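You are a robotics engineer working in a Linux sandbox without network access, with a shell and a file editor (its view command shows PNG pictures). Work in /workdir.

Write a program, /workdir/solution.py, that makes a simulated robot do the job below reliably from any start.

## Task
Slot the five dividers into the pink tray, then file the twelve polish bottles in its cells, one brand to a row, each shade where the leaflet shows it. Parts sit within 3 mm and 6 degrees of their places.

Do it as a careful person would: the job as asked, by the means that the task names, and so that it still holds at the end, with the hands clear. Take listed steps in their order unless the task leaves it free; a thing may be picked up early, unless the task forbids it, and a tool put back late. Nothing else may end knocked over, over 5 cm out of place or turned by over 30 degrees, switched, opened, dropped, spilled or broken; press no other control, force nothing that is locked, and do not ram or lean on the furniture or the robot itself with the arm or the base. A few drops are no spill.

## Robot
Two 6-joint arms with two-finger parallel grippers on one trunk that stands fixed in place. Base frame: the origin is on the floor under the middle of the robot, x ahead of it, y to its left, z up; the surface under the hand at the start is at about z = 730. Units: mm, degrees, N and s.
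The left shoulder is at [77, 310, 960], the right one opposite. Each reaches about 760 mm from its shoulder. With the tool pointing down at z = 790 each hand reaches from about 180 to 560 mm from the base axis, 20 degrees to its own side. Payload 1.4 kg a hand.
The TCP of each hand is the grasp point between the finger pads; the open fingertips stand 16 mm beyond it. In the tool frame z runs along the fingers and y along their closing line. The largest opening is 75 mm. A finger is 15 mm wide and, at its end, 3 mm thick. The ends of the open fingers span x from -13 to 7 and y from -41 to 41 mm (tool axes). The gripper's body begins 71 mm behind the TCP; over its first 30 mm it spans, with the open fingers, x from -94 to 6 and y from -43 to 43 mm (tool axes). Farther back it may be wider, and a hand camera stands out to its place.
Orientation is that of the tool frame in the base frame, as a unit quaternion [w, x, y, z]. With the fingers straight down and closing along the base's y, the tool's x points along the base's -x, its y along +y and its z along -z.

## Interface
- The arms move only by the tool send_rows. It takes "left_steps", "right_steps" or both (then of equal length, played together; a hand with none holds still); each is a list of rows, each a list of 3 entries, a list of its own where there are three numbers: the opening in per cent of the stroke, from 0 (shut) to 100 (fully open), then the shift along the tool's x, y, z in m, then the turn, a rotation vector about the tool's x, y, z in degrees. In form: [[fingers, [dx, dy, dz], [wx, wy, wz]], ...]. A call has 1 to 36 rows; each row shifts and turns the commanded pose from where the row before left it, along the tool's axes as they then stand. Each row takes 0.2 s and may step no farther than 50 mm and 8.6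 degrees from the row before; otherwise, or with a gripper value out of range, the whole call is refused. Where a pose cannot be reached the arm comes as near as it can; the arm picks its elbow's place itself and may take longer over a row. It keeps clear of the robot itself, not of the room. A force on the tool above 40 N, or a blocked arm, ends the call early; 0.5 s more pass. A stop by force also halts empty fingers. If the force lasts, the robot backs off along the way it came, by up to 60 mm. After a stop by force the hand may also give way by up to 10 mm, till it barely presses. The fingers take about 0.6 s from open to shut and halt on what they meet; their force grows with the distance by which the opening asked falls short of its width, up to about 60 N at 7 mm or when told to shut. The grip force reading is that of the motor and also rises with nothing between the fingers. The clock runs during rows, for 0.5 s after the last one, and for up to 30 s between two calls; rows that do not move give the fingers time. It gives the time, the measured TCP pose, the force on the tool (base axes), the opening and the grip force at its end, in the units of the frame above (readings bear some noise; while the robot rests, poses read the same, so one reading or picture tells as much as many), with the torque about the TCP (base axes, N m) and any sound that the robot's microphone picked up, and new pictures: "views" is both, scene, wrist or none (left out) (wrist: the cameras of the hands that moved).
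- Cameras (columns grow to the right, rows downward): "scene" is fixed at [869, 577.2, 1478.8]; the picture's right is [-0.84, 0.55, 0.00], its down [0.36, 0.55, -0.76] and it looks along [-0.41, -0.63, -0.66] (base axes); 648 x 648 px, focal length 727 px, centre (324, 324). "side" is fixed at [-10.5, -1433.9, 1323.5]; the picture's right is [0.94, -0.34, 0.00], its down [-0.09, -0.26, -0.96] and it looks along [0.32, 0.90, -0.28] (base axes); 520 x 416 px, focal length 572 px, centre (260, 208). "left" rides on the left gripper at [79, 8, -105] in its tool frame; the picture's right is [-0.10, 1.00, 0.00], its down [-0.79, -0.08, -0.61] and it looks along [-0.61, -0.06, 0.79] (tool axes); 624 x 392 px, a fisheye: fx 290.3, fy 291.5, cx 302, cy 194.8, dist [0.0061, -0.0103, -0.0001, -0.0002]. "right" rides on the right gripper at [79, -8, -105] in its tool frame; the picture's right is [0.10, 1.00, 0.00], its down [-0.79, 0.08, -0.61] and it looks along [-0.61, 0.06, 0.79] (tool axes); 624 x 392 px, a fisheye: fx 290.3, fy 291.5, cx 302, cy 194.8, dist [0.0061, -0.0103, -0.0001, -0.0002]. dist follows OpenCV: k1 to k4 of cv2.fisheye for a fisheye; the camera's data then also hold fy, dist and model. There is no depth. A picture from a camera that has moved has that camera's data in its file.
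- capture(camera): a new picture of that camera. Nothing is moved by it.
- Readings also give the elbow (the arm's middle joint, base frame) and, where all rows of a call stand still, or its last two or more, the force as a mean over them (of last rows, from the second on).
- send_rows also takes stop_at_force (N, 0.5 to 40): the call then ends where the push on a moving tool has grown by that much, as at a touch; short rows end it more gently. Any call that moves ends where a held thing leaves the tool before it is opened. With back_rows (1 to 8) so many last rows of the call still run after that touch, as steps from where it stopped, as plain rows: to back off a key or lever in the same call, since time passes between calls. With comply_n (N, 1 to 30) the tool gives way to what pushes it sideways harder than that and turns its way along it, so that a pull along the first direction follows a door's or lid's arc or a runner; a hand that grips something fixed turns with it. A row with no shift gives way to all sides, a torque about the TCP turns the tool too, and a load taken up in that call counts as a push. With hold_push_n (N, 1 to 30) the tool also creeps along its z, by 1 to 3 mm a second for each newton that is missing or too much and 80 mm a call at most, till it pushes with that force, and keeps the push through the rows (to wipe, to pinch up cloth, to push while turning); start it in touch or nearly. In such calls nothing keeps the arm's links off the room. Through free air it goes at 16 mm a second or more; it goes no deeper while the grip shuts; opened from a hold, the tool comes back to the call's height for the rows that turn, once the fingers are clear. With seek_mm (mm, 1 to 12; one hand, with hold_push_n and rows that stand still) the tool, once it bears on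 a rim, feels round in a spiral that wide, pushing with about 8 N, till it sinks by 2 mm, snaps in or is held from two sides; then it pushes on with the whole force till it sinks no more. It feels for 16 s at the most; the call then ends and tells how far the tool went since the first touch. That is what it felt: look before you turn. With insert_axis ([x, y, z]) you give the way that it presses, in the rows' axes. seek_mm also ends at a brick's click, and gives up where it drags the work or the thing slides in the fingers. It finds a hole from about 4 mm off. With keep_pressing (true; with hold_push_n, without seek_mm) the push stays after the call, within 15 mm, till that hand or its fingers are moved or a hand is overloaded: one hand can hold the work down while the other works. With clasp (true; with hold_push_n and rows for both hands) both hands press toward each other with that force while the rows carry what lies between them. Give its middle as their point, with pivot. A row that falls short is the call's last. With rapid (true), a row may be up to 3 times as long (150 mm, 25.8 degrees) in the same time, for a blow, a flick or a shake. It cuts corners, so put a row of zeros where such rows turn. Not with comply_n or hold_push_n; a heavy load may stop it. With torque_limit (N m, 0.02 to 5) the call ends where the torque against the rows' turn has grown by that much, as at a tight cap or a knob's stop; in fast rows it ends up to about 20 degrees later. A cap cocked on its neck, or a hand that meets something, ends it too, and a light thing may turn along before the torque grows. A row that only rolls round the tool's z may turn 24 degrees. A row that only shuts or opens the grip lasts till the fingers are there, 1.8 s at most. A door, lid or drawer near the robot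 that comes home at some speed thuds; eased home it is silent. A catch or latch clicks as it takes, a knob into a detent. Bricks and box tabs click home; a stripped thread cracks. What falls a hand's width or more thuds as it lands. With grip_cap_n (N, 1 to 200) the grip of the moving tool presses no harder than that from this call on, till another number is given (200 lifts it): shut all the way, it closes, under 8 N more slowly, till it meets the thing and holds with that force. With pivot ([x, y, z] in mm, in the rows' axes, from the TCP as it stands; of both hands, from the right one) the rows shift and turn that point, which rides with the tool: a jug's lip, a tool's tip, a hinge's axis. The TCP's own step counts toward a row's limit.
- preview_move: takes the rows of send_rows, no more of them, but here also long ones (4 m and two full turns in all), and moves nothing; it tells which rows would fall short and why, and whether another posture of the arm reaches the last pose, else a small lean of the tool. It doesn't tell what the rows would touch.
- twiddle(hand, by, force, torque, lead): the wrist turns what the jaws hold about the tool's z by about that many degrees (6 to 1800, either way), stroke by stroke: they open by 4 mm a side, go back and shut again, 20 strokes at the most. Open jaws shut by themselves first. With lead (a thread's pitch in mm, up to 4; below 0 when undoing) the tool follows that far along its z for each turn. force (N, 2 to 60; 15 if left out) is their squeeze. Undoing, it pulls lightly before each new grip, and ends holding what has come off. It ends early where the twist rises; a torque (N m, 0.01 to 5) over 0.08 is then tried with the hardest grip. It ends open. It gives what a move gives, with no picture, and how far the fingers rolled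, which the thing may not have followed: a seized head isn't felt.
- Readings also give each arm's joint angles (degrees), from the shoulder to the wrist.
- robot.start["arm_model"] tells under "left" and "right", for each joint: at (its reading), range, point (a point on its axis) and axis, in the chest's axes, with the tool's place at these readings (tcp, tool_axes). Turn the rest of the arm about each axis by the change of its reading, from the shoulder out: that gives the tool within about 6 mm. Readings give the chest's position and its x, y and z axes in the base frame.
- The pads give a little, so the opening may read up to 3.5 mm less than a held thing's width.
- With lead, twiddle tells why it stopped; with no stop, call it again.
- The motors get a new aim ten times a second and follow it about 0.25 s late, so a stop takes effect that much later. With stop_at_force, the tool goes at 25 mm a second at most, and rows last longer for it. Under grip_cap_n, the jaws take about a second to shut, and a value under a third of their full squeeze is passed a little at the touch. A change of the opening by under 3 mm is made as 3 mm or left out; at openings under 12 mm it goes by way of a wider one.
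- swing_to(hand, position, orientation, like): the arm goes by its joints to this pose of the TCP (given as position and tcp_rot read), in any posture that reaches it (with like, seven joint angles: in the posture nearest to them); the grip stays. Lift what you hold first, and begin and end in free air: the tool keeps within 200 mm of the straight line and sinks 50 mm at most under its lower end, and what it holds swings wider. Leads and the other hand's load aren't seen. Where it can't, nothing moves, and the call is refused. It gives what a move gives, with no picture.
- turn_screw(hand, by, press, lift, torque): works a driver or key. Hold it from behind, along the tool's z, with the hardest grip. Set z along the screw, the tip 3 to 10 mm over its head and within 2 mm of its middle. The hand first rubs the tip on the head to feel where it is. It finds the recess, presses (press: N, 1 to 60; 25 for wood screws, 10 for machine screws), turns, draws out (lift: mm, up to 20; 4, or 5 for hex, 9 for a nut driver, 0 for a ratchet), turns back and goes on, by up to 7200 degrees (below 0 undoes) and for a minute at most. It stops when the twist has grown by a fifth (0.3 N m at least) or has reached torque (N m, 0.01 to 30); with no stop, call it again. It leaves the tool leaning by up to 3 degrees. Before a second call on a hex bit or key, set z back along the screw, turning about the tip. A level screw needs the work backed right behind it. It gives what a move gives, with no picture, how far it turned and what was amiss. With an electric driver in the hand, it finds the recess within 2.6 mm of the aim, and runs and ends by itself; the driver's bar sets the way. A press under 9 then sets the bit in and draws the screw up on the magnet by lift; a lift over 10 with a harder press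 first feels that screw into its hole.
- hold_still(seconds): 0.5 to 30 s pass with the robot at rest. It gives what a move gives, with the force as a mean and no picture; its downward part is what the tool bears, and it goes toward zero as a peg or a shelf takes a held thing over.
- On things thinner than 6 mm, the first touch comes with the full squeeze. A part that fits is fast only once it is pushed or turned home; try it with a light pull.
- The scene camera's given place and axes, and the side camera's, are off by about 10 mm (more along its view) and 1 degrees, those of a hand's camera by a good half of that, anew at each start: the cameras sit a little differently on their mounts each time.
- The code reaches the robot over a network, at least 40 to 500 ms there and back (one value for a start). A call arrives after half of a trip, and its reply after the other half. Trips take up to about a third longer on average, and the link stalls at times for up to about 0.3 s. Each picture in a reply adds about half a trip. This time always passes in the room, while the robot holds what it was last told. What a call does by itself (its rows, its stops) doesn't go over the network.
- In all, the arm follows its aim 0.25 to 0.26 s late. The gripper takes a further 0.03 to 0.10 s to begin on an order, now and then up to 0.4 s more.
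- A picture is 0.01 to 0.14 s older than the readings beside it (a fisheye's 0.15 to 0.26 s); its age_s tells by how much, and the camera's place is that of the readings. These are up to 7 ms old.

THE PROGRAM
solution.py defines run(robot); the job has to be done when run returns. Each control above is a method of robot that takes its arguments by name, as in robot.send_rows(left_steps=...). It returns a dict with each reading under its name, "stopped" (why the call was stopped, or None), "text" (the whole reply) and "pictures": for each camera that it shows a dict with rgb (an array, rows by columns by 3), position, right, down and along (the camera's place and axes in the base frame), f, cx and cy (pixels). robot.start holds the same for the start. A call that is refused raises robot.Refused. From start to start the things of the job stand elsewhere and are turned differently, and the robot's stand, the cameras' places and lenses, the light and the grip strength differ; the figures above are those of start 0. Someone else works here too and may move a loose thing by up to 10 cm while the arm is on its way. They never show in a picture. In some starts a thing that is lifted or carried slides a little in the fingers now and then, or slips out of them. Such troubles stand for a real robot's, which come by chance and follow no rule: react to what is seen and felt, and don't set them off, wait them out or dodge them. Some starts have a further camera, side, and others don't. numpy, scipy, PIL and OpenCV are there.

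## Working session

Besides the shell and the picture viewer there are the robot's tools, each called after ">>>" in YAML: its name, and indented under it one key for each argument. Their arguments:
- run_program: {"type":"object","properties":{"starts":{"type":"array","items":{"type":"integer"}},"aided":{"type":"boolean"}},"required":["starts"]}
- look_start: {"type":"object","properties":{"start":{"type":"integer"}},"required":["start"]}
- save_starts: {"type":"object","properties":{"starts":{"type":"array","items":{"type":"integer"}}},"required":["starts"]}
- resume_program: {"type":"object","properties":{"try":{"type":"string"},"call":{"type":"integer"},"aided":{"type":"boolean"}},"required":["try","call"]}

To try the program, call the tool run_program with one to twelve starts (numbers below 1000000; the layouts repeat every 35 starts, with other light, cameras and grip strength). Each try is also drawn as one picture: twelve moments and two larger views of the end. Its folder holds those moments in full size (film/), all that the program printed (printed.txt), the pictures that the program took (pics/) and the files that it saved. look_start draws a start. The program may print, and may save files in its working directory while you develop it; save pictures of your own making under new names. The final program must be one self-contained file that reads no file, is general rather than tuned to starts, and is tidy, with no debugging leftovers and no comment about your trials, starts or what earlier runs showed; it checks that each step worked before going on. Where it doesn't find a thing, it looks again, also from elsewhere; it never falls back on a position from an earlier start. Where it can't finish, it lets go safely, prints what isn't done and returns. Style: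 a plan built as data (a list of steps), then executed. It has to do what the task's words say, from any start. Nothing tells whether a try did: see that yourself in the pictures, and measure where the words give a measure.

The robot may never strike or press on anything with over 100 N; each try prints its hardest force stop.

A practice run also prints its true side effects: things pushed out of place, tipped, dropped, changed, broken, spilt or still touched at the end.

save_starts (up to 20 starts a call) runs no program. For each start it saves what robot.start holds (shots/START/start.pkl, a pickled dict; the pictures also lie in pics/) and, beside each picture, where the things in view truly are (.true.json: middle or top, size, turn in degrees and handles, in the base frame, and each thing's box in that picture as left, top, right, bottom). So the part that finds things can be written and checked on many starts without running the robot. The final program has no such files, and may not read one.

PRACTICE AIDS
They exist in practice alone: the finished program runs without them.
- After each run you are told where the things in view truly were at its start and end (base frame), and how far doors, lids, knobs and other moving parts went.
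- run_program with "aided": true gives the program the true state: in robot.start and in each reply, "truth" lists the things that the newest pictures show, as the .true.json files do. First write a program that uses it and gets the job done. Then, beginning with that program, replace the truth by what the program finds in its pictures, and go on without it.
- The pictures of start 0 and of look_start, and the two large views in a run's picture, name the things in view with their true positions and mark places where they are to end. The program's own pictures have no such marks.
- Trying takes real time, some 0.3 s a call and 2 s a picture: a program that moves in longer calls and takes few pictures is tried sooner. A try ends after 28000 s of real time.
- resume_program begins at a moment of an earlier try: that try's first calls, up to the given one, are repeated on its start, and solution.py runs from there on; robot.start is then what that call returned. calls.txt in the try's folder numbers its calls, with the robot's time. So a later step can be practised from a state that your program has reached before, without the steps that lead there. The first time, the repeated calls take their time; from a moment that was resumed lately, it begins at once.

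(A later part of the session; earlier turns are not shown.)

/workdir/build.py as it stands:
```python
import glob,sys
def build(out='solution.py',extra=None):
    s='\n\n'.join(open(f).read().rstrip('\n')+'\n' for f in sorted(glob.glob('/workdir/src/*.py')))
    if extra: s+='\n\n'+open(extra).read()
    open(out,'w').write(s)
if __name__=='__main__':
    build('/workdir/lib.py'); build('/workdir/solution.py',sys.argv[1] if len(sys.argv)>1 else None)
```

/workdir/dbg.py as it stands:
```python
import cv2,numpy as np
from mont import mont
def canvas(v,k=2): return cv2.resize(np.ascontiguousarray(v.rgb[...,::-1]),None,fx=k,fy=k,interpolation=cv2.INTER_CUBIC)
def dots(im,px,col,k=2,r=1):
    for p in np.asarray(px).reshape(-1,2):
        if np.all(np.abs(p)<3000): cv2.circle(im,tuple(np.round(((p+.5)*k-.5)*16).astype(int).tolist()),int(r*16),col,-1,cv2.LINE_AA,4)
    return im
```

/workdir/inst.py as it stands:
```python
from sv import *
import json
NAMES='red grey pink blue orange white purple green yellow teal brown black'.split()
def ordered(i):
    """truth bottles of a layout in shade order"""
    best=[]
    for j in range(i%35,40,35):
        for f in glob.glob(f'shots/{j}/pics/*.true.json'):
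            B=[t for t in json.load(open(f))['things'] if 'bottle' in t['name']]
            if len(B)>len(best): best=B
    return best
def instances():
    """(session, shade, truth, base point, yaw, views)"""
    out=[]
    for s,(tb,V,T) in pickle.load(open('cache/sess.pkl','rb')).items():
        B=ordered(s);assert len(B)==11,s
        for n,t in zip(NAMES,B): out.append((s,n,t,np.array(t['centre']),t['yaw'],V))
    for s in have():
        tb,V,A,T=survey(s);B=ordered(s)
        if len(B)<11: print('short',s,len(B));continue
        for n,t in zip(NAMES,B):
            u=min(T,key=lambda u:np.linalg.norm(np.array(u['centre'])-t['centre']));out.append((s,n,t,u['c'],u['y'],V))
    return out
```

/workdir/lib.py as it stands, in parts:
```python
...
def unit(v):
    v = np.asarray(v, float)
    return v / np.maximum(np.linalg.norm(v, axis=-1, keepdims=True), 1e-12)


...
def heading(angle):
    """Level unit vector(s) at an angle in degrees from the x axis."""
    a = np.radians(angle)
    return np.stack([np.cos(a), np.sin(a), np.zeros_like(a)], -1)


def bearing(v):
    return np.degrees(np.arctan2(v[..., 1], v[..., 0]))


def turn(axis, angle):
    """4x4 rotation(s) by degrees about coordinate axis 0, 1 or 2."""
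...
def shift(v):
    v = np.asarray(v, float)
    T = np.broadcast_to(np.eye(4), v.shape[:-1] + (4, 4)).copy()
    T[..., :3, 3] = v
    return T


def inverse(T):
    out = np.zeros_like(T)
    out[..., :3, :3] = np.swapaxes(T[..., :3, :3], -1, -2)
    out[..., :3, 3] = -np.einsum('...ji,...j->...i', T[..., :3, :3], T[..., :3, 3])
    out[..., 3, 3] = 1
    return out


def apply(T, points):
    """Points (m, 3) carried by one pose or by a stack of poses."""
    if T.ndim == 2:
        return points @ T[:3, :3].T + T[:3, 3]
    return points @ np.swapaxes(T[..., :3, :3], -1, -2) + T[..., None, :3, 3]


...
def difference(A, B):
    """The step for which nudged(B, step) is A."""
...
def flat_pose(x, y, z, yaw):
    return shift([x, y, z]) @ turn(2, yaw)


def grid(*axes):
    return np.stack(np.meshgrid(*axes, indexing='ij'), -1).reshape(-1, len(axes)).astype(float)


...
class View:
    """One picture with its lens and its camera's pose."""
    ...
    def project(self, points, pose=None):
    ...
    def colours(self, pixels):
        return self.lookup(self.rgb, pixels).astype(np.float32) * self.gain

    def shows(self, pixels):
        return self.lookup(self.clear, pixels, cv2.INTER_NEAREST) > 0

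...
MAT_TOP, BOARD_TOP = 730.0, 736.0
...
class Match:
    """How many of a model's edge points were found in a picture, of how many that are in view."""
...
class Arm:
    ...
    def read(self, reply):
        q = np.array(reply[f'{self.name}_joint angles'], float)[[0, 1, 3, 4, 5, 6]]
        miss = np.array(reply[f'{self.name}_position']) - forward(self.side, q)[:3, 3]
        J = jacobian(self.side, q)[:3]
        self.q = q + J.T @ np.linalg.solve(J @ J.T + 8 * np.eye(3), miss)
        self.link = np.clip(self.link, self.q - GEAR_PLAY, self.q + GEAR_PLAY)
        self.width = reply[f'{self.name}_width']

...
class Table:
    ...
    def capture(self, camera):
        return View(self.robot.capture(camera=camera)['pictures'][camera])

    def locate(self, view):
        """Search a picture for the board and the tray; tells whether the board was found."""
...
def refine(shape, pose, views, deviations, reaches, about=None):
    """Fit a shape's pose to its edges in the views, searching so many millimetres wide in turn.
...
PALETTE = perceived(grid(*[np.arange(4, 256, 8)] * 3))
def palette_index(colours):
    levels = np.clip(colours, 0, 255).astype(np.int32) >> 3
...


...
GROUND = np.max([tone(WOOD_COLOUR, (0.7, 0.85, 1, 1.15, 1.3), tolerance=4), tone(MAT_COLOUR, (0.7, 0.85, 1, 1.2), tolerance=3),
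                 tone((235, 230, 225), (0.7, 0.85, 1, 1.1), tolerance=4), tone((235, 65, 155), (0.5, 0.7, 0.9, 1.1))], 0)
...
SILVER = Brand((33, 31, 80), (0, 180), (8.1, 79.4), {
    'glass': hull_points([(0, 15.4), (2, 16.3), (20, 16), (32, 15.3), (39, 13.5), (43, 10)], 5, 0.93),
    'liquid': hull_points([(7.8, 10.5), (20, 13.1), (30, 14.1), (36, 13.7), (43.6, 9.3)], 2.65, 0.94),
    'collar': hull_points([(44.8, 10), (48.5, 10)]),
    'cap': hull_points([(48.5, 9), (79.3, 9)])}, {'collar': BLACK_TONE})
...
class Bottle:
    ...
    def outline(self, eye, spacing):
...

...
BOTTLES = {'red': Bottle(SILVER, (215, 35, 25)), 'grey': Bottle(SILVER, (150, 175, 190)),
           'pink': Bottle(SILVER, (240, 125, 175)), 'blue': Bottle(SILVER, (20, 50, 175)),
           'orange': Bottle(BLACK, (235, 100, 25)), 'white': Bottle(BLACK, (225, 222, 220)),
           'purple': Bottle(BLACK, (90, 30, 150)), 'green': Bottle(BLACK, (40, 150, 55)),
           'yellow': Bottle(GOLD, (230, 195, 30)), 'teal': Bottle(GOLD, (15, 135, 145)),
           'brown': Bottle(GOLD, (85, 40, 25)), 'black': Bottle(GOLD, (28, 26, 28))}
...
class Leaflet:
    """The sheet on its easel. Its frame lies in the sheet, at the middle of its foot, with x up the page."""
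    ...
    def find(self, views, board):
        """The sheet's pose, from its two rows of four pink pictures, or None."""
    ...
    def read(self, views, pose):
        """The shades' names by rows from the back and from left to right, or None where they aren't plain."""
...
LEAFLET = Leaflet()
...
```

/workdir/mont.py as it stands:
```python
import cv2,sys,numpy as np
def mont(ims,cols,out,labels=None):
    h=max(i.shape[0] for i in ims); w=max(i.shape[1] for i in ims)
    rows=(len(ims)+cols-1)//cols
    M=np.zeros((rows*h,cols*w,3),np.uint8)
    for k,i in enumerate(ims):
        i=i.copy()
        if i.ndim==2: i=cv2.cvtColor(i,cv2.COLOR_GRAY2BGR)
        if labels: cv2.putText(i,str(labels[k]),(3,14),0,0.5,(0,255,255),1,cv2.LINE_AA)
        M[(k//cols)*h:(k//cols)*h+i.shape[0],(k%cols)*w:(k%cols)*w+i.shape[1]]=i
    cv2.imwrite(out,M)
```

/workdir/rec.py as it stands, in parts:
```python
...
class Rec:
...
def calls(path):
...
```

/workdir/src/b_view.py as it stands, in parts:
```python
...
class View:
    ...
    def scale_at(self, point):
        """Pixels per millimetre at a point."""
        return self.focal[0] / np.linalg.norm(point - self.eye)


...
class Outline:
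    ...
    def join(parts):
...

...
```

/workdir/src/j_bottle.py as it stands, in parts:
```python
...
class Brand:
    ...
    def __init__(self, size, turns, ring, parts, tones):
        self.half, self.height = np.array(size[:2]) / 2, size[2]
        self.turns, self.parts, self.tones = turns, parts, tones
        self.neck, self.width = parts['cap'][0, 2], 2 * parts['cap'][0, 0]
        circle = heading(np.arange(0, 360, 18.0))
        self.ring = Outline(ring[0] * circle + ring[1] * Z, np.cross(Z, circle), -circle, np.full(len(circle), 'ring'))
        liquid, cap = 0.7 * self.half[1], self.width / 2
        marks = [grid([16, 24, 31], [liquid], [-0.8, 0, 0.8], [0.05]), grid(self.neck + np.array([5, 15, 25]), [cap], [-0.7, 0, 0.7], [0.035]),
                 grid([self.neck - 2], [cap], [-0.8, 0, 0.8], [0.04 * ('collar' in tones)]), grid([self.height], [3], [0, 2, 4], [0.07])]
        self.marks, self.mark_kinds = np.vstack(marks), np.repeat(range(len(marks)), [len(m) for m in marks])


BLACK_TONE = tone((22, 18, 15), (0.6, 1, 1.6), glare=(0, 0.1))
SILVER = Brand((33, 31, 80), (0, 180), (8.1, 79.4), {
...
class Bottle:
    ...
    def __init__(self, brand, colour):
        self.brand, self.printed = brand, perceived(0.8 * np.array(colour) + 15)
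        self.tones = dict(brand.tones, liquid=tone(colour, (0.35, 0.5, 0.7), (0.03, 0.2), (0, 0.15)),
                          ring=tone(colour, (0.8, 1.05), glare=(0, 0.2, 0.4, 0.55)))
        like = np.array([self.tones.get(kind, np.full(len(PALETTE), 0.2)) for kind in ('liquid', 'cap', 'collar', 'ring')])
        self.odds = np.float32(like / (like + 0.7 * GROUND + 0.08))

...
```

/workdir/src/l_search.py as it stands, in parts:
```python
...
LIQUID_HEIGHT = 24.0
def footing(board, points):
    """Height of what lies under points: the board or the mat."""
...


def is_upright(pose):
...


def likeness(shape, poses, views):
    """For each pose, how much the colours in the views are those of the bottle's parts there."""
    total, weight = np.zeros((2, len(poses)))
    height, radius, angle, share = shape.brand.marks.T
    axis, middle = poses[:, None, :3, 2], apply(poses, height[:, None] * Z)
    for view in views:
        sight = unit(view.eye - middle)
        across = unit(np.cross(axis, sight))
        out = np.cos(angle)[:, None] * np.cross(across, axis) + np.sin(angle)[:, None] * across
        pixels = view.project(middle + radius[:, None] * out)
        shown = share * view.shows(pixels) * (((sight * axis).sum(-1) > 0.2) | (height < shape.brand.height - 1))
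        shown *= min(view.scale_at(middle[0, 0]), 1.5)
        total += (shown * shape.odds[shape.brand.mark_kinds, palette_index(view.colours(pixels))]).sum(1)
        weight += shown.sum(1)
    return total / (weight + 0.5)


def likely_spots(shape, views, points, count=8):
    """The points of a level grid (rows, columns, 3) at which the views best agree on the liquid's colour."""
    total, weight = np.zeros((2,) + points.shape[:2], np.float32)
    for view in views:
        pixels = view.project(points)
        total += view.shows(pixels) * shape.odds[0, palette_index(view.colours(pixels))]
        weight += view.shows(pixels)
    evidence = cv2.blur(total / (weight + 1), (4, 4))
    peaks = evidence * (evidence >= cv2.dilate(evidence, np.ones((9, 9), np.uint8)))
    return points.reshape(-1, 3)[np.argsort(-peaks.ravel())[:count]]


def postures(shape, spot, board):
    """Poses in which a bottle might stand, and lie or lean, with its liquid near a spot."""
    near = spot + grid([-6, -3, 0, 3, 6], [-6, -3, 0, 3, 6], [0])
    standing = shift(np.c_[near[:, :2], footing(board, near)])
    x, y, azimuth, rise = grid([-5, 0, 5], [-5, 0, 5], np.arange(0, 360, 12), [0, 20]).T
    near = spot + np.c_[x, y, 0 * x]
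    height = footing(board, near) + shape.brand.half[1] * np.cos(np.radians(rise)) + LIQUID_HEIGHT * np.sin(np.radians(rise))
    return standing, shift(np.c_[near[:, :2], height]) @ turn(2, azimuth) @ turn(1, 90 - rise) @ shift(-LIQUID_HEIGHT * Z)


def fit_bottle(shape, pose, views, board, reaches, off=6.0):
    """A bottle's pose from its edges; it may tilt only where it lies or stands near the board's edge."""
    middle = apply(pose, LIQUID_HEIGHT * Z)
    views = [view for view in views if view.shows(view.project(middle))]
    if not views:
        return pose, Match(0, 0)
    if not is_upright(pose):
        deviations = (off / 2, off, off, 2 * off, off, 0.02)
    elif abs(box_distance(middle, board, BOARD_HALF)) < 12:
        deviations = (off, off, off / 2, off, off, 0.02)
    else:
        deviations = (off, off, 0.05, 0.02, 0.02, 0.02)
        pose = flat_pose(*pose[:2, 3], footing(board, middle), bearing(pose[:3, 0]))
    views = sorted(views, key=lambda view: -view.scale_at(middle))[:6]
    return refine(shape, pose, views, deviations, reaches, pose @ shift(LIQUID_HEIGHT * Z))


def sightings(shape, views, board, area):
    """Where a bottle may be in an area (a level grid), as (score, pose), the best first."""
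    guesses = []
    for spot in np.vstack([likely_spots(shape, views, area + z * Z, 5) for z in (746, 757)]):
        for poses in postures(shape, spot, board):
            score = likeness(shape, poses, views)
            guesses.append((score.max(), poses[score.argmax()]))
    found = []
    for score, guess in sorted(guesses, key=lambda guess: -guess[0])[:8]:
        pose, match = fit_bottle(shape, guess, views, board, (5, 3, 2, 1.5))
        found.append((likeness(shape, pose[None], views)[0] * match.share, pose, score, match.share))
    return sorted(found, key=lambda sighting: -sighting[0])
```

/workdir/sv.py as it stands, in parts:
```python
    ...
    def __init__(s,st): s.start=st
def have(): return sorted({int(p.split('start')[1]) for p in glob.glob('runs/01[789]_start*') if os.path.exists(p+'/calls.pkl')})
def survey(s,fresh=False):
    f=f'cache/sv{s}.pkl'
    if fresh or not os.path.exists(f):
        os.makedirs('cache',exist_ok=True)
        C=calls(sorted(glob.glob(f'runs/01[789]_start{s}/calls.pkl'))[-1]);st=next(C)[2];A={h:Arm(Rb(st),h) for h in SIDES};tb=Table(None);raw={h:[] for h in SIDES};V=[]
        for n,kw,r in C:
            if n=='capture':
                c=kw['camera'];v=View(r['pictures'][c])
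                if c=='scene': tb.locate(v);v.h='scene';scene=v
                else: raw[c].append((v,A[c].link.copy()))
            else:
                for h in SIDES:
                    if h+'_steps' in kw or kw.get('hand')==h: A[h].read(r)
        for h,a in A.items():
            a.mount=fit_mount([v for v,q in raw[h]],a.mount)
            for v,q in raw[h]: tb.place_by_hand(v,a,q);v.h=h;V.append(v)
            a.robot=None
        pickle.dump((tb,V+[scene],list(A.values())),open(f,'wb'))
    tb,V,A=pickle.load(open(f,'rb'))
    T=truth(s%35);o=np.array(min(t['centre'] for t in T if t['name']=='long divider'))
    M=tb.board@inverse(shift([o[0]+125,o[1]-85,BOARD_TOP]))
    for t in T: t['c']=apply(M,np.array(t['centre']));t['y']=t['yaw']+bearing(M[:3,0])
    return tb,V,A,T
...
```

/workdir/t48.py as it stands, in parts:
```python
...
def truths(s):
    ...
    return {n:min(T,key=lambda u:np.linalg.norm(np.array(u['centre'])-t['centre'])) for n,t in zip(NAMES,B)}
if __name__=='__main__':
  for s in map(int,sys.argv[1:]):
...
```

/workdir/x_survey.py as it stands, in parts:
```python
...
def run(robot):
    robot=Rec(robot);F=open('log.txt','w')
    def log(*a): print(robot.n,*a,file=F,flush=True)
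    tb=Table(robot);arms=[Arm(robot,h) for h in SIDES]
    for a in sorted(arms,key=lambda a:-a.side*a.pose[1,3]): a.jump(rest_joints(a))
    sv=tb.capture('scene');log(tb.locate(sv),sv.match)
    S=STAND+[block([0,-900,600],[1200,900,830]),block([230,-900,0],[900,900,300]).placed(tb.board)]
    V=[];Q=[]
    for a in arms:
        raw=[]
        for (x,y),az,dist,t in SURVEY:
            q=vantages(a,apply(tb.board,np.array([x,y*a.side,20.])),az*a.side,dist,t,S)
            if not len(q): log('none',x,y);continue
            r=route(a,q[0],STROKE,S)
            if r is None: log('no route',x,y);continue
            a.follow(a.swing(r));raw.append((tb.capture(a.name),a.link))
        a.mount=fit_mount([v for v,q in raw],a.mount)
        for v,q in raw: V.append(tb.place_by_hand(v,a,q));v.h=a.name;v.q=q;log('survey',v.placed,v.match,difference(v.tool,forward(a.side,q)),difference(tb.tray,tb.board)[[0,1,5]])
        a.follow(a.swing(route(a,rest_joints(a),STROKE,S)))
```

View /workdir/v/a.png

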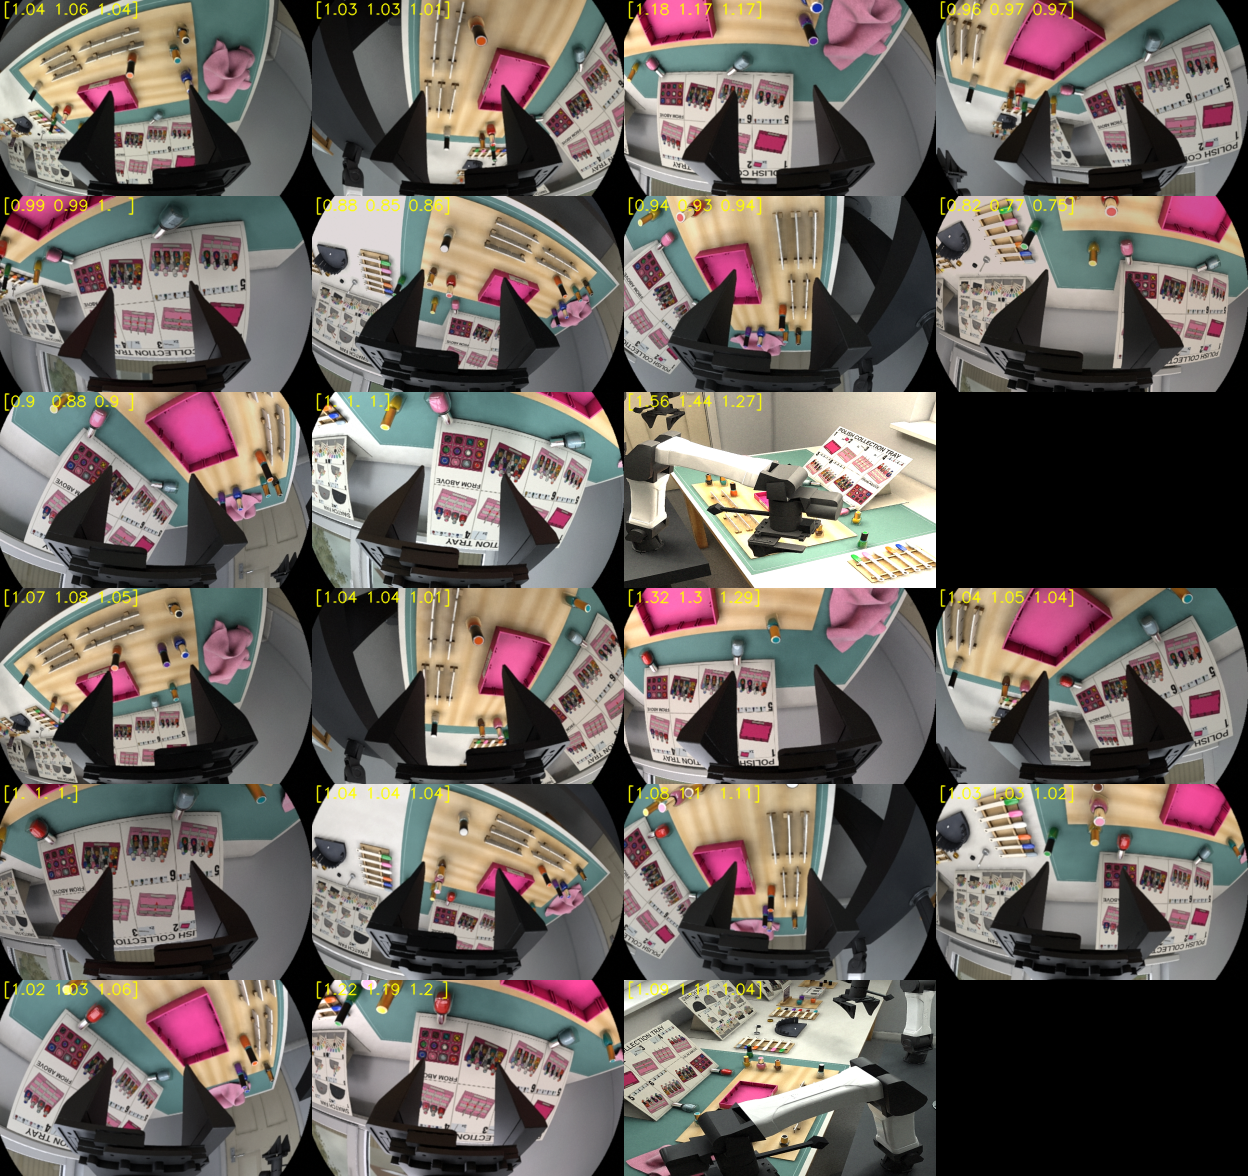

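```bash
cd /workdir && cat > t49.py <<'E'
from t48 import *
xs,ys=np.arange(-190,341,4.),np.arange(-420,421,4.)
def colours_at(views,points):
    out=[]
    for view in views:
        px=view.project(points);out.append((palette_index(view.colours(px)),view.shows(px),np.minimum(view.focal[0]/np.linalg.norm(points-view.eye,axis=-1),1.5)))
    return np.array([o[0] for o in out],np.int16),np.array([o[1]*o[2]**2 for o in out])
def ev(odds,C,k): return cv2.blur(np.float32((odds[C[0]]*C[1]).sum(0)/(C[1].sum(0)+.1)),(k,k))
R={}
hp=lambda e,k=15:np.maximum(e-cv2.blur(e,(k,k)),0)
th=lambda e,k=11:cv2.morphologyEx(e,cv2.MORPH_TOPHAT,np.ones((k,k),np.uint8))
for s in have():
    tb,V,A,T=survey(s);TT=truths(s);V=V[:-1]
    area=apply(tb.board,grid(xs,ys,[-BOARD_TOP])).reshape(len(xs),len(ys),3)
    lf=LEAFLET.find(V,tb.board);p=apply(inverse(lf@inverse(LEAFLET.FOOT)),area);ok=(p[...,0]<0)|(abs(p[...,1])>215)
    C={z:colours_at(V,area+z*Z) for z in(746,760,790,805,813,817)}
    for n,B in BOTTLES.items():
        if n=='black': continue
        t=TT[n];top={72:805,80:813,84:817}[B.brand.height];c=t['c']
        like=np.array([B.tones.get(kind, np.full(len(PALETTE), 0.2)) for kind in ('liquid', 'cap', 'collar', 'ring')])
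        Es=[]
        for odds in(B.odds,like/(like+GROUND+.3)):
          if t['tilt']<20:
            l=ev(odds[0],C[760],4);cap=ev(odds[1],C[790],2);d=ev(odds[3],C[top],2)
            Es+=[hp(l*cap*d),th(l*cap*d)]
          else:
            l=ev(odds[0],C[746],5);k=1 if B.brand is not SILVER else 2
            cap=th(ev(odds[k],C[746],3 if k==1 else 2),7);near=cv2.dilate(cap,cv2.getStructuringElement(cv2.MORPH_ELLIPSE,(19,19)))
            Es+=[l,l*th(l),l*near,l*th(l)*near]
        rr=[]
        for E in Es:
            E=E*ok;pk=E*(E>=cv2.dilate(E,np.ones((7,7),np.uint8)));o=np.argsort(-pk.ravel())[:40];d=np.linalg.norm(area.reshape(-1,3)[o,:2]-c[:2],axis=1);k=np.flatnonzero(d<(13 if t['tilt']<20 else 27));rr.append(int(k[0]) if len(k) else 99)
        if t['tilt']<20: R.setdefault(n,[]).append(rr)
        else: print(s,n,rr,end=' | ')
print()
for n,r in R.items(): print(n,np.max(r,0),np.mean(r,0))
E
python3 t49.py
```

```text
1 red [0, 0, 0, 0, 0, 0, 0, 0] | 1 grey [0, 7, 4, 10, 0, 3, 3, 3] | 1 white [13, 10, 2, 3, 16, 15, 1, 1] | 2 grey [0, 3, 1, 3, 0, 3, 1, 1] | 2 yellow [0, 0, 0, 0, 0, 0, 0, 0] | 2 brown [1, 2, 1, 1, 1, 1, 1, 1] | 3 grey [0, 1, 1, 2, 1, 1, 0, 1] | 5 grey [0, 7, 2, 9, 0, 1, 1, 2] | 5 pink [7, 0, 2, 0, 10, 0, 3, 0] | 6 yellow [0, 0, 0, 0, 0, 0, 0, 0] | 7 yellow [0, 0, 0, 0, 0, 0, 0, 0] | 10 red [0, 0, 0, 0, 0, 0, 0, 0] | 12 red [0, 0, 0, 0, 0, 0, 0, 0] | 12 pink [3, 0, 1, 0, 10, 0, 1, 0] | 12 brown [0, 0, 2, 0, 0, 0, 0, 0] | 13 brown [3, 3, 1, 1, 2, 1, 1, 1] | 19 green [0, 1, 0, 0, 0, 0, 0, 0] | 19 yellow [0, 0, 0, 0, 0, 0, 0, 0] | 20 grey [0, 3, 1, 3, 0, 1, 0, 1] | 21 pink [4, 0, 0, 0, 8, 0, 0, 0] | 29 grey [0, 4, 1, 3, 0, 1, 1, 1] | 29 yellow [0, 0, 0, 0, 0, 0, 0, 0] | 30 pink [4, 0, 0, 0, 7, 0, 0, 0] | 32 red [0, 0, 0, 0, 0, 0, 0, 0] | 32 grey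 [0, 6, 2, 5, 0, 1, 0, 2] | 
red [0 0 0 0] [0. 0. 0. 0.]
grey [0 0 0 0] [0. 0. 0. 0.]
pink [1 5 4 7] [0.08 2.38 1.31 4.15]
blue [0 0 0 0] [0. 0. 0. 0.]
orange [0 0 0 0] [0. 0. 0. 0.]
white [0 0 0 0] [0. 0. 0. 0.]
purple [0 0 0 0] [0. 0. 0. 0.]
green [0 0 0 0] [0. 0. 0. 0.]
yellow [0 0 0 0] [0. 0. 0. 0.]
teal [0 0 0 0] [0. 0. 0. 0.]
brown [0 0 0 0] [0. 0. 0. 0.]
```

```bash
cd /workdir && python3 - <<'E'
p='/workdir/src/l_search.py';s=open(p).read()
a=s.index('def likely_spots');b=s.index('def postures')
s=s[:a]+'''class Floor:
    """The area in which things may be, with the colours that the views show at several heights over it."""
    CELL = 4.0

    def __init__(self, views, board, sheet):
        along, across = np.arange(-190, 341, self.CELL), np.arange(-420, 421, self.CELL)
        self.points = apply(board, grid(along, across, [-BOARD_TOP])).reshape(len(along), -1, 3)
        foot = apply(inverse(sheet @ inverse(Leaflet.FOOT)), self.points)
        self.open = (foot[..., 0] < 0) | (np.abs(foot[..., 1]) > Leaflet.HALF_WIDTH)
        self.views, self.levels = views, {}

    def evidence(self, odds, height, size):
        """Map of how well the views agree, at a height, on colours with high odds."""
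        if height not in self.levels:
            points = self.points + height * Z
            pixels = [view.project(points) for view in self.views]
            self.levels[height] = (np.int16([palette_index(view.colours(at)) for view, at in zip(self.views, pixels)]),
                                   np.float32([view.shows(at) * np.minimum(view.scale_at(points), 1.5) ** 2
                                               for view, at in zip(self.views, pixels)]))
        index, weight = self.levels[height]
        return cv2.blur((odds[index] * weight).sum(0) / (weight.sum(0) + 0.1), (size, size))

    def peaks(self, evidence, count):
        evidence = evidence * self.open
        evidence *= evidence >= cv2.dilate(evidence, np.ones((7, 7), np.uint8))
        return self.points.reshape(-1, 3)[np.argsort(-evidence.ravel())[:count]]

    def standing_spots(self, shape):
        liquid, cap, _, disc = shape.odds
        stack = self.evidence(liquid, 760, 4) * self.evidence(cap, 790, 2) * self.evidence(disc, 733 + shape.brand.height, 2)
        return self.peaks(stack - cv2.blur(stack, (15, 15)), 6)

    def lying_spots(self, shape):
        neck = self.evidence(shape.odds[1], 746, 3) if 'cap' in shape.tones else self.evidence(shape.odds[2], 746, 2)
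        neck = cv2.morphologyEx(neck, cv2.MORPH_TOPHAT, np.ones((7, 7), np.uint8))
        near = cv2.dilate(neck, cv2.getStructuringElement(cv2.MORPH_ELLIPSE, (19, 19)))
        return self.peaks(self.evidence(shape.odds[0], 746, 5) * near, 6)


def standing_poses(spot, board):
    near = spot + grid([-6, -3, 0, 3, 6], [-6, -3, 0, 3, 6], [0])
    return shift(np.c_[near[:, :2], footing(board, near)])


def lying_poses(shape, spot, board):
    """Poses in which a bottle might lie or lean with its liquid near a spot."""
    x, y, azimuth, rise = grid([-8, -4, 0, 4, 8], [-8, -4, 0, 4, 8], np.arange(0, 360, 15), [0, 20]).T
    near = spot + np.c_[x, y, 0 * x]
    height = footing(board, near) + shape.brand.half[1] * np.cos(np.radians(rise)) + LIQUID_HEIGHT * np.sin(np.radians(rise))
    return shift(np.c_[near[:, :2], height]) @ turn(2, azimuth) @ turn(1, 90 - rise) @ shift(-LIQUID_HEIGHT * Z)


'''+s[s.index('def fit_bottle'):s.index('def sightings')]+'''def find_bottles(shapes, views, board, sheet):
    """Poses of bottles, by name, wherever they stand or lie; those that aren't plain to see are left out."""
    floor, sightings = Floor(views, board, sheet), []
    for shape in shapes.values():
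        for choices in ([standing_poses(spot, board) for spot in floor.standing_spots(shape)],
                        [lying_poses(shape, spot, board) for spot in floor.lying_spots(shape)]):
            scores = [likeness(shape, poses, views) for poses in choices]
            for k in np.argsort([-score.max() for score in scores])[:3]:
                pose, match = fit_bottle(shape, choices[k][scores[k].argmax()], views, board, (5, 3, 2, 1.5))
                sightings += [(likeness(other, pose[None], views)[0] * match.share, name, pose)
                              for name, other in BOTTLES.items() if other.brand is shape.brand]
    found = {}
    find_bottles.all=sightings;find_bottles.sc={}
    for score, name, pose in sorted(sightings, key=lambda sighting: -sighting[0]):
        taken = any(np.linalg.norm((pose - other) @ [0, 0, LIQUID_HEIGHT, 1]) < 20 for other in found.values())
        if score > 0.05 and name not in found and not taken:
            found[name] = pose;find_bottles.sc[name]=score
    return {name: pose for name, pose in found.items() if name in shapes}
'''
open(p,'w').write(s)
p='/workdir/src/j_bottle.py';s=open(p).read()
s=s.replace("like / (like + 0.7 * GROUND + 0.08)","like / (like + GROUND + 0.3)")
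open(p,'w').write(s)
p='/workdir/src/b_view.py';s=open(p).read()
s=s.replace("np.linalg.norm(point - self.eye)\n","np.linalg.norm(point - self.eye, axis=-1)\n")
open(p,'w').write(s)
E
python3 build.py && cat > t53.py <<'E'
from t48 import *
for s in map(int,sys.argv[1:]):
    tb,V,A,T=survey(s);TT=truths(s);V=V[:-1];lf=LEAFLET.find(V,tb.board);t0=time.time()
    F=find_bottles(BOTTLES,V,tb.board,lf);out=[]
    for n,B in BOTTLES.items():
        if n not in F: out.append('!!'+n+' none');continue
        c=apply(F[n],B.brand.height/2*Z);sc=find_bottles.sc[n]
        nxt=max([a for a,m,p in find_bottles.all if m==n and min(np.linalg.norm((p-o)@[0,0,24,1]) for o in F.values())>20]+[0])
        tilt=np.degrees(np.arccos(F[n][2,2]))
        if n=='black': out.append('black %.2f/%.2f t%.0f'%(sc,nxt,tilt));continue
        t=TT[n];err=np.linalg.norm(c-t['c'])
        if err>3 or t['tilt']>2 or sc<2.2*nxt or tilt>3: out.append('%s%s %.2f/%.2f e%.1f t%.0f/%d'%('!!' if err>6 else '',n,sc,nxt,err,tilt,t['tilt']))
    print(s,'%.0fs'%(time.time()-t0),'min %.2f'%min(find_bottles.sc.values()),' | '.join(out),flush=True)
E
export OMP_NUM_THREADS=1 OPENBLAS_NUM_THREADS=1; python3 t53.py 0 1 2 3 5 6 7 10 12 > /tmp/a.txt & python3 t53.py 13 19 20 21 27 29 30 32 > /tmp/b.txt; wait; cat /tmp/a.txt /tmp/b.txt
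```

```text
0 6s min 0.09 !!pink 0.09/0.05 e23.8 t98/0 | black 0.35/0.04 t0
1 7s min 0.11 !!red 0.11/0.10 e13.5 t71/91 | grey 0.27/0.08 e1.4 t91/91 | white 0.28/0.06 e1.4 t98/94 | black 0.46/0.05 t0
2 8s min 0.06 !!grey 0.06/0.06 e26.3 t0/91 | yellow 0.30/0.07 e2.4 t94/90 | brown 0.26/0.11 e4.0 t94/90 | black 0.40/0.07 t0
3 7s min 0.12 !!grey 0.12/0.07 e10.7 t92/91 | black 0.36/0.07 t0
5 7s min 0.10 !!grey 0.10/0.09 e10.5 t87/91 | pink 0.24/0.07 e2.5 t96/91 | black 0.35/0.08 t0
6 8s min 0.19 yellow 0.27/0.06 e4.1 t93/90 | black 0.28/0.08 t91
7 8s min 0.21 yellow 0.24/0.04 e1.8 t94/90 | black 0.28/0.09 t90
10 7s min 0.08 !!red 0.17/0.11 e179.8 t0/91 | !!pink 0.08/0.05 e585.6 t72/0 | white 0.20/0.09 e0.3 t0/0 | black 0.43/0.09 t0
12 7s min 0.17 red 0.20/0.06 e1.7 t95/91 | grey 0.17/0.11 e0.8 t3/0 | !!pink 0.19/0.12 e25.2 t92/91 | brown 0.17/0.11 e5.9 t93/90 | black 0.40/0.08 t1
13 7s min 0.19 brown 0.22/0.07 e0.6 t93/90 | black 0.26/0.10 t91
19 8s min 0.13 pink 0.13/0.08 e2.5 t0/0 | green 0.27/0.07 e0.6 t96/94 | yellow 0.22/0.05 e3.9 t70/69 | black 0.38/0.09 t0
20 7s min 0.14 !!grey 0.14/0.10 e7.5 t93/87 | !!pink none | black 0.40/0.07 t0
21 6s min 0.21 pink 0.28/0.06 e2.4 t91/91 | black 0.36/0.05 t0
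27 7s min 0.12 !!pink 0.12/0.04 e7.9 t0/10 | black 0.37/0.10 t0
29 8s min 0.10 !!grey 0.10/0.08 e108.4 t91/84 | pink 0.15/0.09 e0.7 t0/0 | yellow 0.33/0.05 e1.1 t94/90 | black 0.34/0.08 t0
30 7s min 0.08 !!pink 0.08/0.05 e544.3 t70/66 | black 0.31/0.10 t92
32 7s min 0.10 red 0.17/0.09 e4.7 t95/88 | !!grey 0.10/0.09 e11.7 t87/91 | black 0.35/0.06 t0
```

```bash
cd /workdir && cat > t54.py <<'E'
from t48 import *
from mont import mont
from dbg import dots
ims=[];lab=[]
def crop(v,c,B,poses):
    p=v.project(c);r=55*v.scale_at(c);k=90/r
    M=np.array([[k,0,90-k*p[0]],[0,k,90-k*p[1]]]);im=cv2.warpAffine(np.uint8(np.clip(v.rgb*v.gain,0,255))[...,::-1],M,(180,180),flags=cv2.INTER_CUBIC)
    for T,col in poses:
        o=B.outline(apply(inverse(T),v.eye),3);dots(im,v.project(apply(T,o.points))@M[:,:2].T+M[:,2],col,1,1)
    return im
if __name__=='__main__':
  for a in sys.argv[1:]:
    s,n=a.split(',');s=int(s)
    tb,V,A,T=survey(s);t=truths(s)[n];V=V[:-1];B=BOTTLES[n];lf=LEAFLET.find(V,tb.board)
    P=shift(t['c'])@turn(2,np.arange(0,360,5.))@turn(1,t['tilt'])@shift(-B.brand.height/2*Z);L=likeness(B,P,V);T0=P[L.argmax()]
    T1,m=fit_bottle(B,T0,V,tb.board,(5,3,2,1.5))
    fl=Floor(V,tb.board,lf);sp=fl.lying_spots(B) if t['tilt']>20 else fl.standing_spots(B);d=np.linalg.norm(sp[:,:2]-apply(T0,24*Z)[:2],axis=1)
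    ch=[lying_poses(B,q,tb.board) if t['tilt']>20 else standing_poses(q,tb.board) for q in sp];sc=[likeness(B,c,V) for c in ch]
    k=d.argmin();G=ch[k][sc[k].argmax()];G1,gm=fit_bottle(B,G,V,tb.board,(5,3,2,1.5))
    print(a,'truth like %.2f -> %.2f share %.2f'%(L.max(),likeness(B,T1[None],V)[0],m.share),'spots',d.round(),np.array([x.max() for x in sc]),'guess',difference(G,T0).round(),'-> %.2f %.2f'%(likeness(B,G1[None],V)[0],gm.share))
    W=sorted([v for v in V if v.shows(v.project(t['c']))],key=lambda v:-v.scale_at(t['c']))[:4]
    for v in W+[W[-1]]*(4-len(W)): ims.append(crop(v,t['c'],B,[(T1,(0,255,0)),(G,(0,0,255))]));lab.append(a)
  mont(ims,8,'v/a.png',lab)
E
python3 t54.py 0,pink 1,red 2,grey 3,grey 5,grey 10,red 10,pink 12,pink 20,pink 29,grey 30,pink 27,pink
```

```text
0,pink truth like 0.33 -> 0.33 share 0.66 spots [609.   0. 580. 597. 680. 630.] [0.38 0.33 0.38 0.4  0.39 0.41] guess [0. 0. 0. 0. 0. 0.] -> 0.33 0.66
1,red truth like 0.37 -> 0.38 share 0.43 spots [ 14. 199. 571. 360. 196. 304.] [0.37 0.25 0.24 0.27 0.21 0.24] guess [  0.   5.  -1.   9. -19.  10.] -> 0.36 0.32
2,grey truth like 0.47 -> 0.47 share 0.48 spots [565.  18.  54.  60. 548. 348.] [0.31 0.44 0.4  0.41 0.28 0.36] guess [ 20.  26.  -1.  -0.  -1. -45.] -> 0.43 0.15
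3,grey truth like 0.46 -> 0.46 share 0.43 spots [ 21. 372.  52. 326.  56. 367.] [0.44 0.29 0.42 0.29 0.39 0.3 ] guess [13. -0. -0.  0. -1.  5.] -> 0.43 0.28
5,grey truth like 0.45 -> 0.46 share 0.39 spots [534.  11. 198. 508. 183.  65.] [0.31 0.44 0.28 0.29 0.3  0.38] guess [  5. -34.  -0.  -0.  -1.  65.] -> 0.42 0.23
10,red truth like 0.38 -> 0.40 share 0.68 spots [ 10. 194. 161. 574. 344. 318.] [0.38 0.24 0.31 0.27 0.32 0.26] guess [ -3. -17.  -1.   0.  -1.  35.] -> 0.37 0.29
10,pink truth like 0.32 -> 0.32 share 0.59 spots [  5. 594. 665. 653. 582. 637.] [0.32 0.4  0.39 0.39 0.39 0.41] guess [ 2. -2.  0.  0.  0.  0.] -> 0.33 0.59
12,pink truth like 0.40 -> 0.40 share 0.63 spots [567.   9. 584. 631. 302. 220.] [0.45 0.49 0.4  0.41 0.32 0.25] guess [  34.    3.   -1.   -1.   -0. -100.] -> 0.48 0.39
20,pink truth like 0.32 -> 0.32 share 0.72 spots [597. 557.   5. 567. 556. 638.] [0.38 0.37 0.33 0.39 0.4  0.37] guess [2. 0. 0. 0. 0. 0.] -> 0.32 0.72
29,grey truth like 0.42 -> 0.41 share 0.45 spots [354.  25. 111. 329. 322. 324.] [0.31 0.42 0.39 0.29 0.27 0.29] guess [ 32. -37.  -0.  -2.   6.  75.] -> 0.39 0.17
30,pink truth like 0.45 -> 0.45 share 0.47 spots [ 16. 563. 612. 583. 147. 578.] [0.41 0.44 0.44 0.41 0.32 0.38] guess [ 28. -15.   2. -21.  14.  64.] -> 0.37 0.32
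27,pink truth like 0.45 -> 0.26 share 0.24 spots [ 11. 527. 498. 593. 501. 592.] [0.41 0.43 0.44 0.38 0.36 0.39] guess [ 17.  -1.  -4.   1. -10. -10.] -> 0.40 0.29
```

View /workdir/v/a.png

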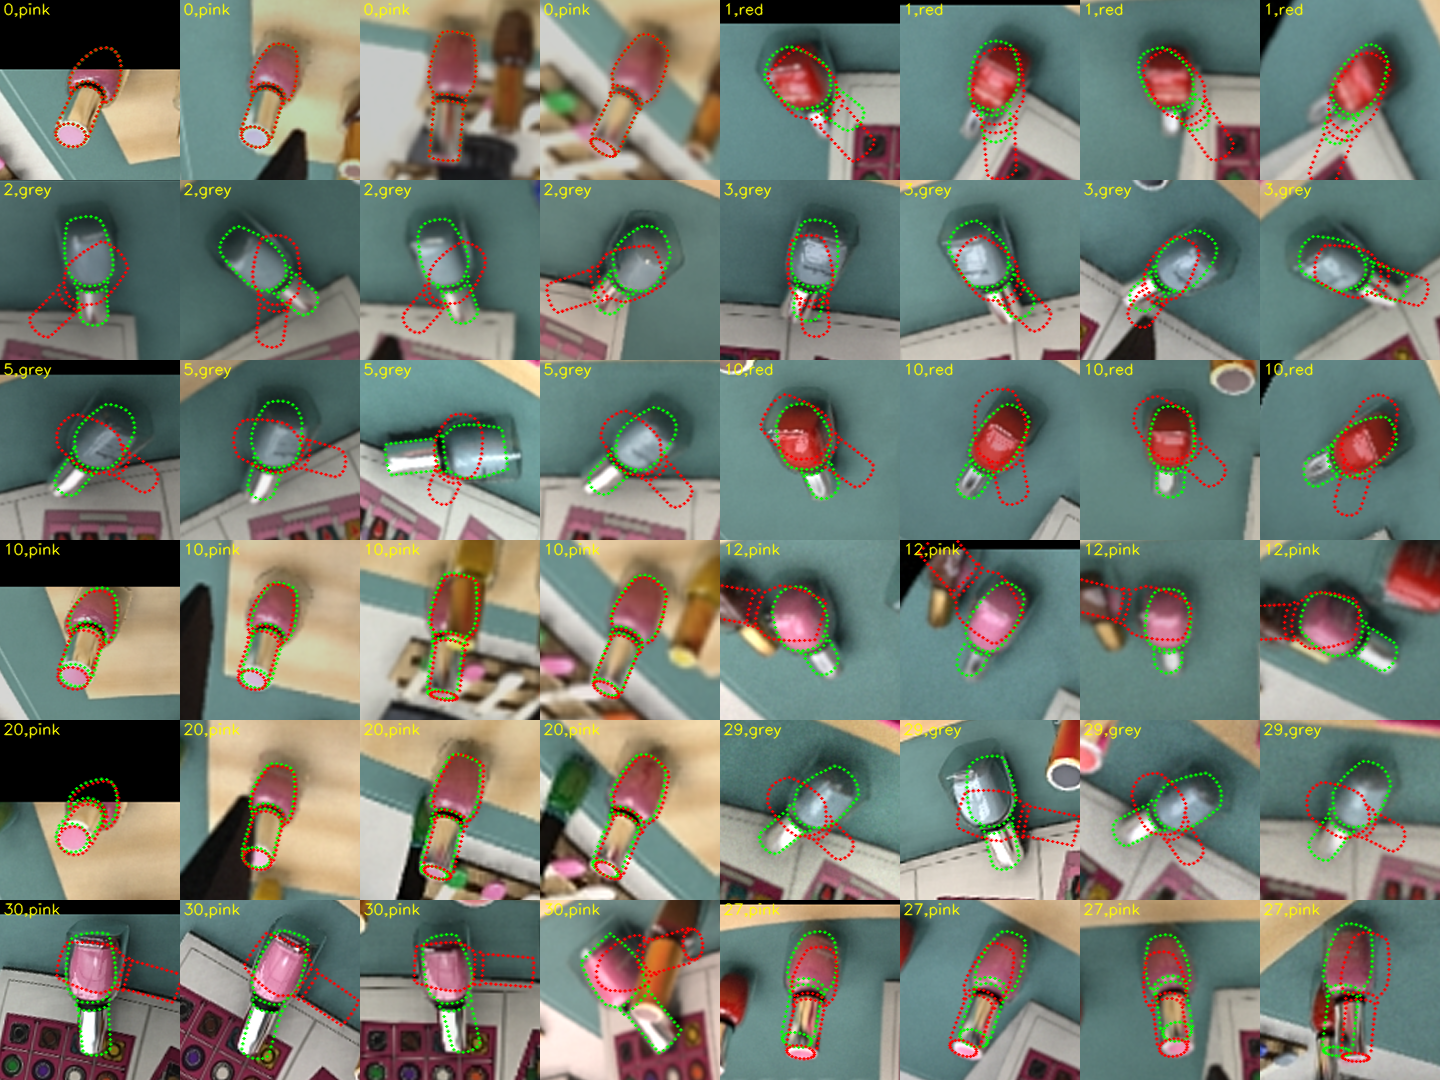

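```bash
cd /workdir && python3 - <<'E'
p='/workdir/src/j_bottle.py';s=open(p).read()
a=s.index("        liquid, cap = 0.7");b=s.index("BLACK_TONE =")
s=s[:a]+'''        marks = [np.vstack([grid([16, 24, 31], [0.7 * self.half[1]], [-50, 0, 50], [0.06]),
                            grid([16, 28], [self.half[0] + 3], [-90, 90], [-0.06])]),
                 grid(self.neck + np.array([5, 15, 25]), [self.width / 2], [-40, 0, 40], [0.035 * ('cap' in tones)]),
                 grid([self.neck - 2], [self.width / 2], [-50, 0, 50], [0.06 * ('collar' in tones)]),
                 grid([self.height], [3], [0, 120, 240], [0.07])]
        self.marks, self.mark_parts = np.vstack(marks), np.repeat(range(len(marks)), [len(part) for part in marks])


'''+s[b:]
open(p,'w').write(s)
p='/workdir/src/l_search.py';s=open(p).read()
a=s.index("def likeness");b=s.index("class Floor")
s=s[:a]+'''def likeness(shape, poses, views):
    """For each pose, how much the colours in the views are those of the bottle's parts there, and not beside it."""
    total, weight = np.zeros((2, len(poses)))
    height, radius, angle, share = shape.brand.marks.T
    axis, middle = poses[:, None, :3, 2], apply(poses, height[:, None] * Z)
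    ahead, aside = (radius[:, None] * heading(angle)).T[:2, :, None]
    for view in views:
        sight = unit(view.eye - middle[:, :1])
        across = unit(np.cross(axis, sight))
        pixels = view.project(middle + ahead * np.cross(across, axis) + aside * across)
        shown = share * view.shows(pixels) * (((sight * axis).sum(-1) > 0.3) | (height < shape.brand.height - 1))
        shown *= min(view.scale_at(middle[0, 0]), 1.5) ** 2
        total += (shown * shape.odds[shape.brand.mark_parts, palette_index(view.colours(pixels))]).sum(1)
        weight += np.maximum(shown, 0).sum(1)
    return total / (weight + 0.2)


'''+s[b:s.index("def standing_poses")]+'''def fit_bottle(shape, pose, views, board, reaches, off=6.0):
    """A bottle's pose from its edges, and its match; it is taken to stand level unless a tilt fits far better."""
    middle = apply(pose, LIQUID_HEIGHT * Z)
    views = sorted((view for view in views if view.shows(view.project(middle))), key=lambda view: -view.scale_at(middle))[:6]
    if not views:
        return pose, Match(0, 0)
    about = pose @ shift(LIQUID_HEIGHT * Z)
    if not is_upright(pose):
        return refine(shape, pose, views, (off / 2, off, off, 2 * off, off, 0.02), reaches, about)
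    level = flat_pose(*pose[:2, 3], footing(board, pose[:3, 3]), bearing(pose[:3, 0]))
    standing = refine(shape, level, views, (off, off, 0.05, 0.02, 0.02, 0.02), reaches)
    if standing[1].share > 0.55:
        return standing
    tilted = refine(shape, pose, views, (off, off, 3, 6, 6, 0.02), reaches, about)
    return tilted if tilted[1].share > standing[1].share + 0.1 else standing


def standing_guesses(shape, spots, views, board):
    """The likeliest upright poses near the spots."""
    near = spots[:, None] + grid(np.arange(-6, 7, 3), np.arange(-6, 7, 3), [0])
    poses = shift(near * [1, 1, 0] + footing(board, near)[..., None] * Z)
    return likeliest(shape, poses, views, 3)


def lying_guesses(shape, spots, views, board):
    """The likeliest poses, each pointing another way, in which a bottle lies or leans with its liquid near the spots."""
    azimuth, swing, rise, x, y = grid(np.arange(0, 360, 30), [-8, 8], [0, 20], np.arange(-15, 16, 5), np.arange(-15, 16, 5)).T
    guesses = []
    for spot in spots:
        near = spot * [1, 1, 0] + np.c_[x, y, 0 * x]
        height = footing(board, near) + shape.brand.half[1] * np.cos(np.radians(rise)) + LIQUID_HEIGHT * np.sin(np.radians(rise))
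        poses = shift(near + height[:, None] * Z) @ turn(2, azimuth + swing) @ turn(1, 90 - rise) @ shift(-LIQUID_HEIGHT * Z)
        guesses += likeliest(shape, poses.reshape(12, -1, 4, 4), views, 6)
    return likeliest(shape, np.array(guesses)[:, None], views, 12)


def likeliest(shape, groups, views, count):
    """The best pose of each of the best groups of poses."""
    scores = likeness(shape, groups.reshape(-1, 4, 4), views).reshape(len(groups), -1)
    return [groups[k, scores[k].argmax()] for k in np.argsort(-scores.max(1))[:count]]


def find_bottles(names, views, board, sheet):
    """Poses of the bottles of these shades, wherever they stand or lie; those that aren't plain to see are left out."""
    floor, sightings, found = Floor(views, board, sheet), [], {}
    for spots, guesses, least in ((floor.standing_spots, standing_guesses, 0.17), (floor.lying_spots, lying_guesses, 0.07)):
        for shape in [BOTTLES[name] for name in names if name not in found]:
            for guess in guesses(shape, spots(shape), views, board):
                pose, match = fit_bottle(shape, guess, views, board, (5, 3, 2, 1.5))
                sightings += [(likeness(other, pose[None], views)[0] * match.share, name, pose)
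                              for name, other in BOTTLES.items() if other.brand is shape.brand]
        found = {};find_bottles.all=sightings;find_bottles.sc={}
        for score, name, pose in sorted(sightings, key=lambda sighting: -sighting[0]):
            taken = any(np.linalg.norm((pose - other) @ [0, 0, LIQUID_HEIGHT, 1]) < 20 for other in found.values())
            if score > least and name not in found and not taken:
                found[name] = pose;find_bottles.sc[name]=score
    return {name: pose for name, pose in found.items() if name in names}
'''
open(p,'w').write(s)
E
python3 build.py; export OMP_NUM_THREADS=1 OPENBLAS_NUM_THREADS=1; python3 t53.py 0 1 2 3 5 6 7 10 12 > /tmp/a.txt & python3 t53.py 13 19 20 21 27 29 30 32 > /tmp/b.txt; wait; cat /tmp/a.txt /tmp/b.txt
```

```text
0 3s min 0.17 black 0.40/0.01 t0
1 4s min 0.22 red 0.31/0.02 e1.5 t94/91 | grey 0.25/0.09 e1.6 t94/91 | white 0.22/0.06 e4.2 t89/94 | black 0.48/0.01 t0
2 5s min 0.16 grey 0.20/0.06 e2.0 t90/91 | yellow 0.30/0.06 e2.7 t94/90 | teal 0.16/0.08 e0.4 t0/0 | brown 0.24/0.12 e5.2 t97/90 | black 0.42/0.07 t0
3 3s min 0.17 grey 0.17/0.10 e3.6 t90/91 | black 0.36/0.01 t0
5 4s min 0.22 grey 0.22/0.09 e0.9 t91/91 | pink 0.32/0.07 e1.5 t92/91 | black 0.37/0.03 t0
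6 4s min 0.25 yellow 0.28/0.04 e4.0 t93/90 | black 0.28/0.10 t91
7 4s min 0.21 yellow 0.26/0.04 e1.5 t94/90 | black 0.24/0.10 t90
10 3s min 0.20 !!red 0.24/0.02 e179.9 t0/91 | !!pink none | black 0.44/0.01 t0
12 4s min 0.17 red 0.26/0.03 e4.2 t94/91 | pink 0.32/0.09 e2.0 t93/91 | brown 0.19/0.09 e4.7 t93/90 | black 0.39/0.06 t0
13 3s min 0.23 brown 0.24/0.09 e2.7 t96/90 | black 0.30/0.07 t90
19 4s min 0.18 green 0.27/0.07 e1.5 t96/94 | yellow 0.31/0.07 e1.3 t72/69 | black 0.38/0.04 t0
20 3s min 0.19 grey 0.23/0.09 e1.5 t92/87 | black 0.41/0.03 t0
21 3s min 0.21 pink 0.34/0.11 e1.2 t91/91 | black 0.38/0.01 t0
27 2s min 0.22 pink 0.36/0.04 e1.7 t10/10 | black 0.39/0.01 t0
29 5s min 0.13 !!grey 0.13/0.09 e13.8 t96/84 | yellow 0.32/0.02 e1.4 t94/90 | black 0.33/0.03 t0
30 4s min 0.24 pink 0.27/0.09 e1.0 t66/66 | black 0.25/0.04 t93
32 4s min 0.18 red 0.27/0.01 e3.0 t96/88 | grey 0.18/0.05 e3.3 t84/91 | black 0.37/0.01 t0
```

```bash
cd /workdir && python3 - <<'E'
p='x_survey.py';s=open(p).read()
a=s.index('SURVEY=');b=s.index('\n',a)
s=s[:a]+"SURVEY=(((-70,-70),75,290,5),((-60,-190),10,360,5),((20,-330),-35,300,10),((190,-250),-10,330,15),((140,-30),45,300,15),((270,-90),0,320,30))"+s[b:]
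s=s.replace("sv=tb.capture('scene');log(tb.locate(sv),sv.match)","sv=View(robot.start['pictures']['scene']);log(tb.locate(sv),sv.match)")
open(p,'w').write(s)
p='sv.py';s=open(p).read()
s=s.replace("glob.glob('runs/01[789]_start*')","glob.glob('runs/01[789]_start*')+glob.glob('runs/02[01]_start*')").replace("glob.glob(f'runs/01[789]_start{s}/calls.pkl')","glob.glob(f'runs/01[789]_start{s}/calls.pkl')+glob.glob(f'runs/02[01]_start{s}/calls.pkl')")
s=s.replace("        for n,kw,r in C:\n","        scene=View(st['pictures']['scene']);scene.h='scene';tb.locate(scene)\n        for n,kw,r in C:\n")
open(p,'w').write(s)
p='src/l_search.py';s=open(p).read()
s=s.replace("""        for shape in [BOTTLES[name] for name in names if name not in found]:
""","""        wanting = {BOTTLES[name].brand for name in names if name not in found}
        for shape in [BOTTLES[name] for name in names if BOTTLES[name].brand in wanting]:
""")
open(p,'w').write(s)
E
python3 build.py x_survey.py
```

```text
(no output)
```

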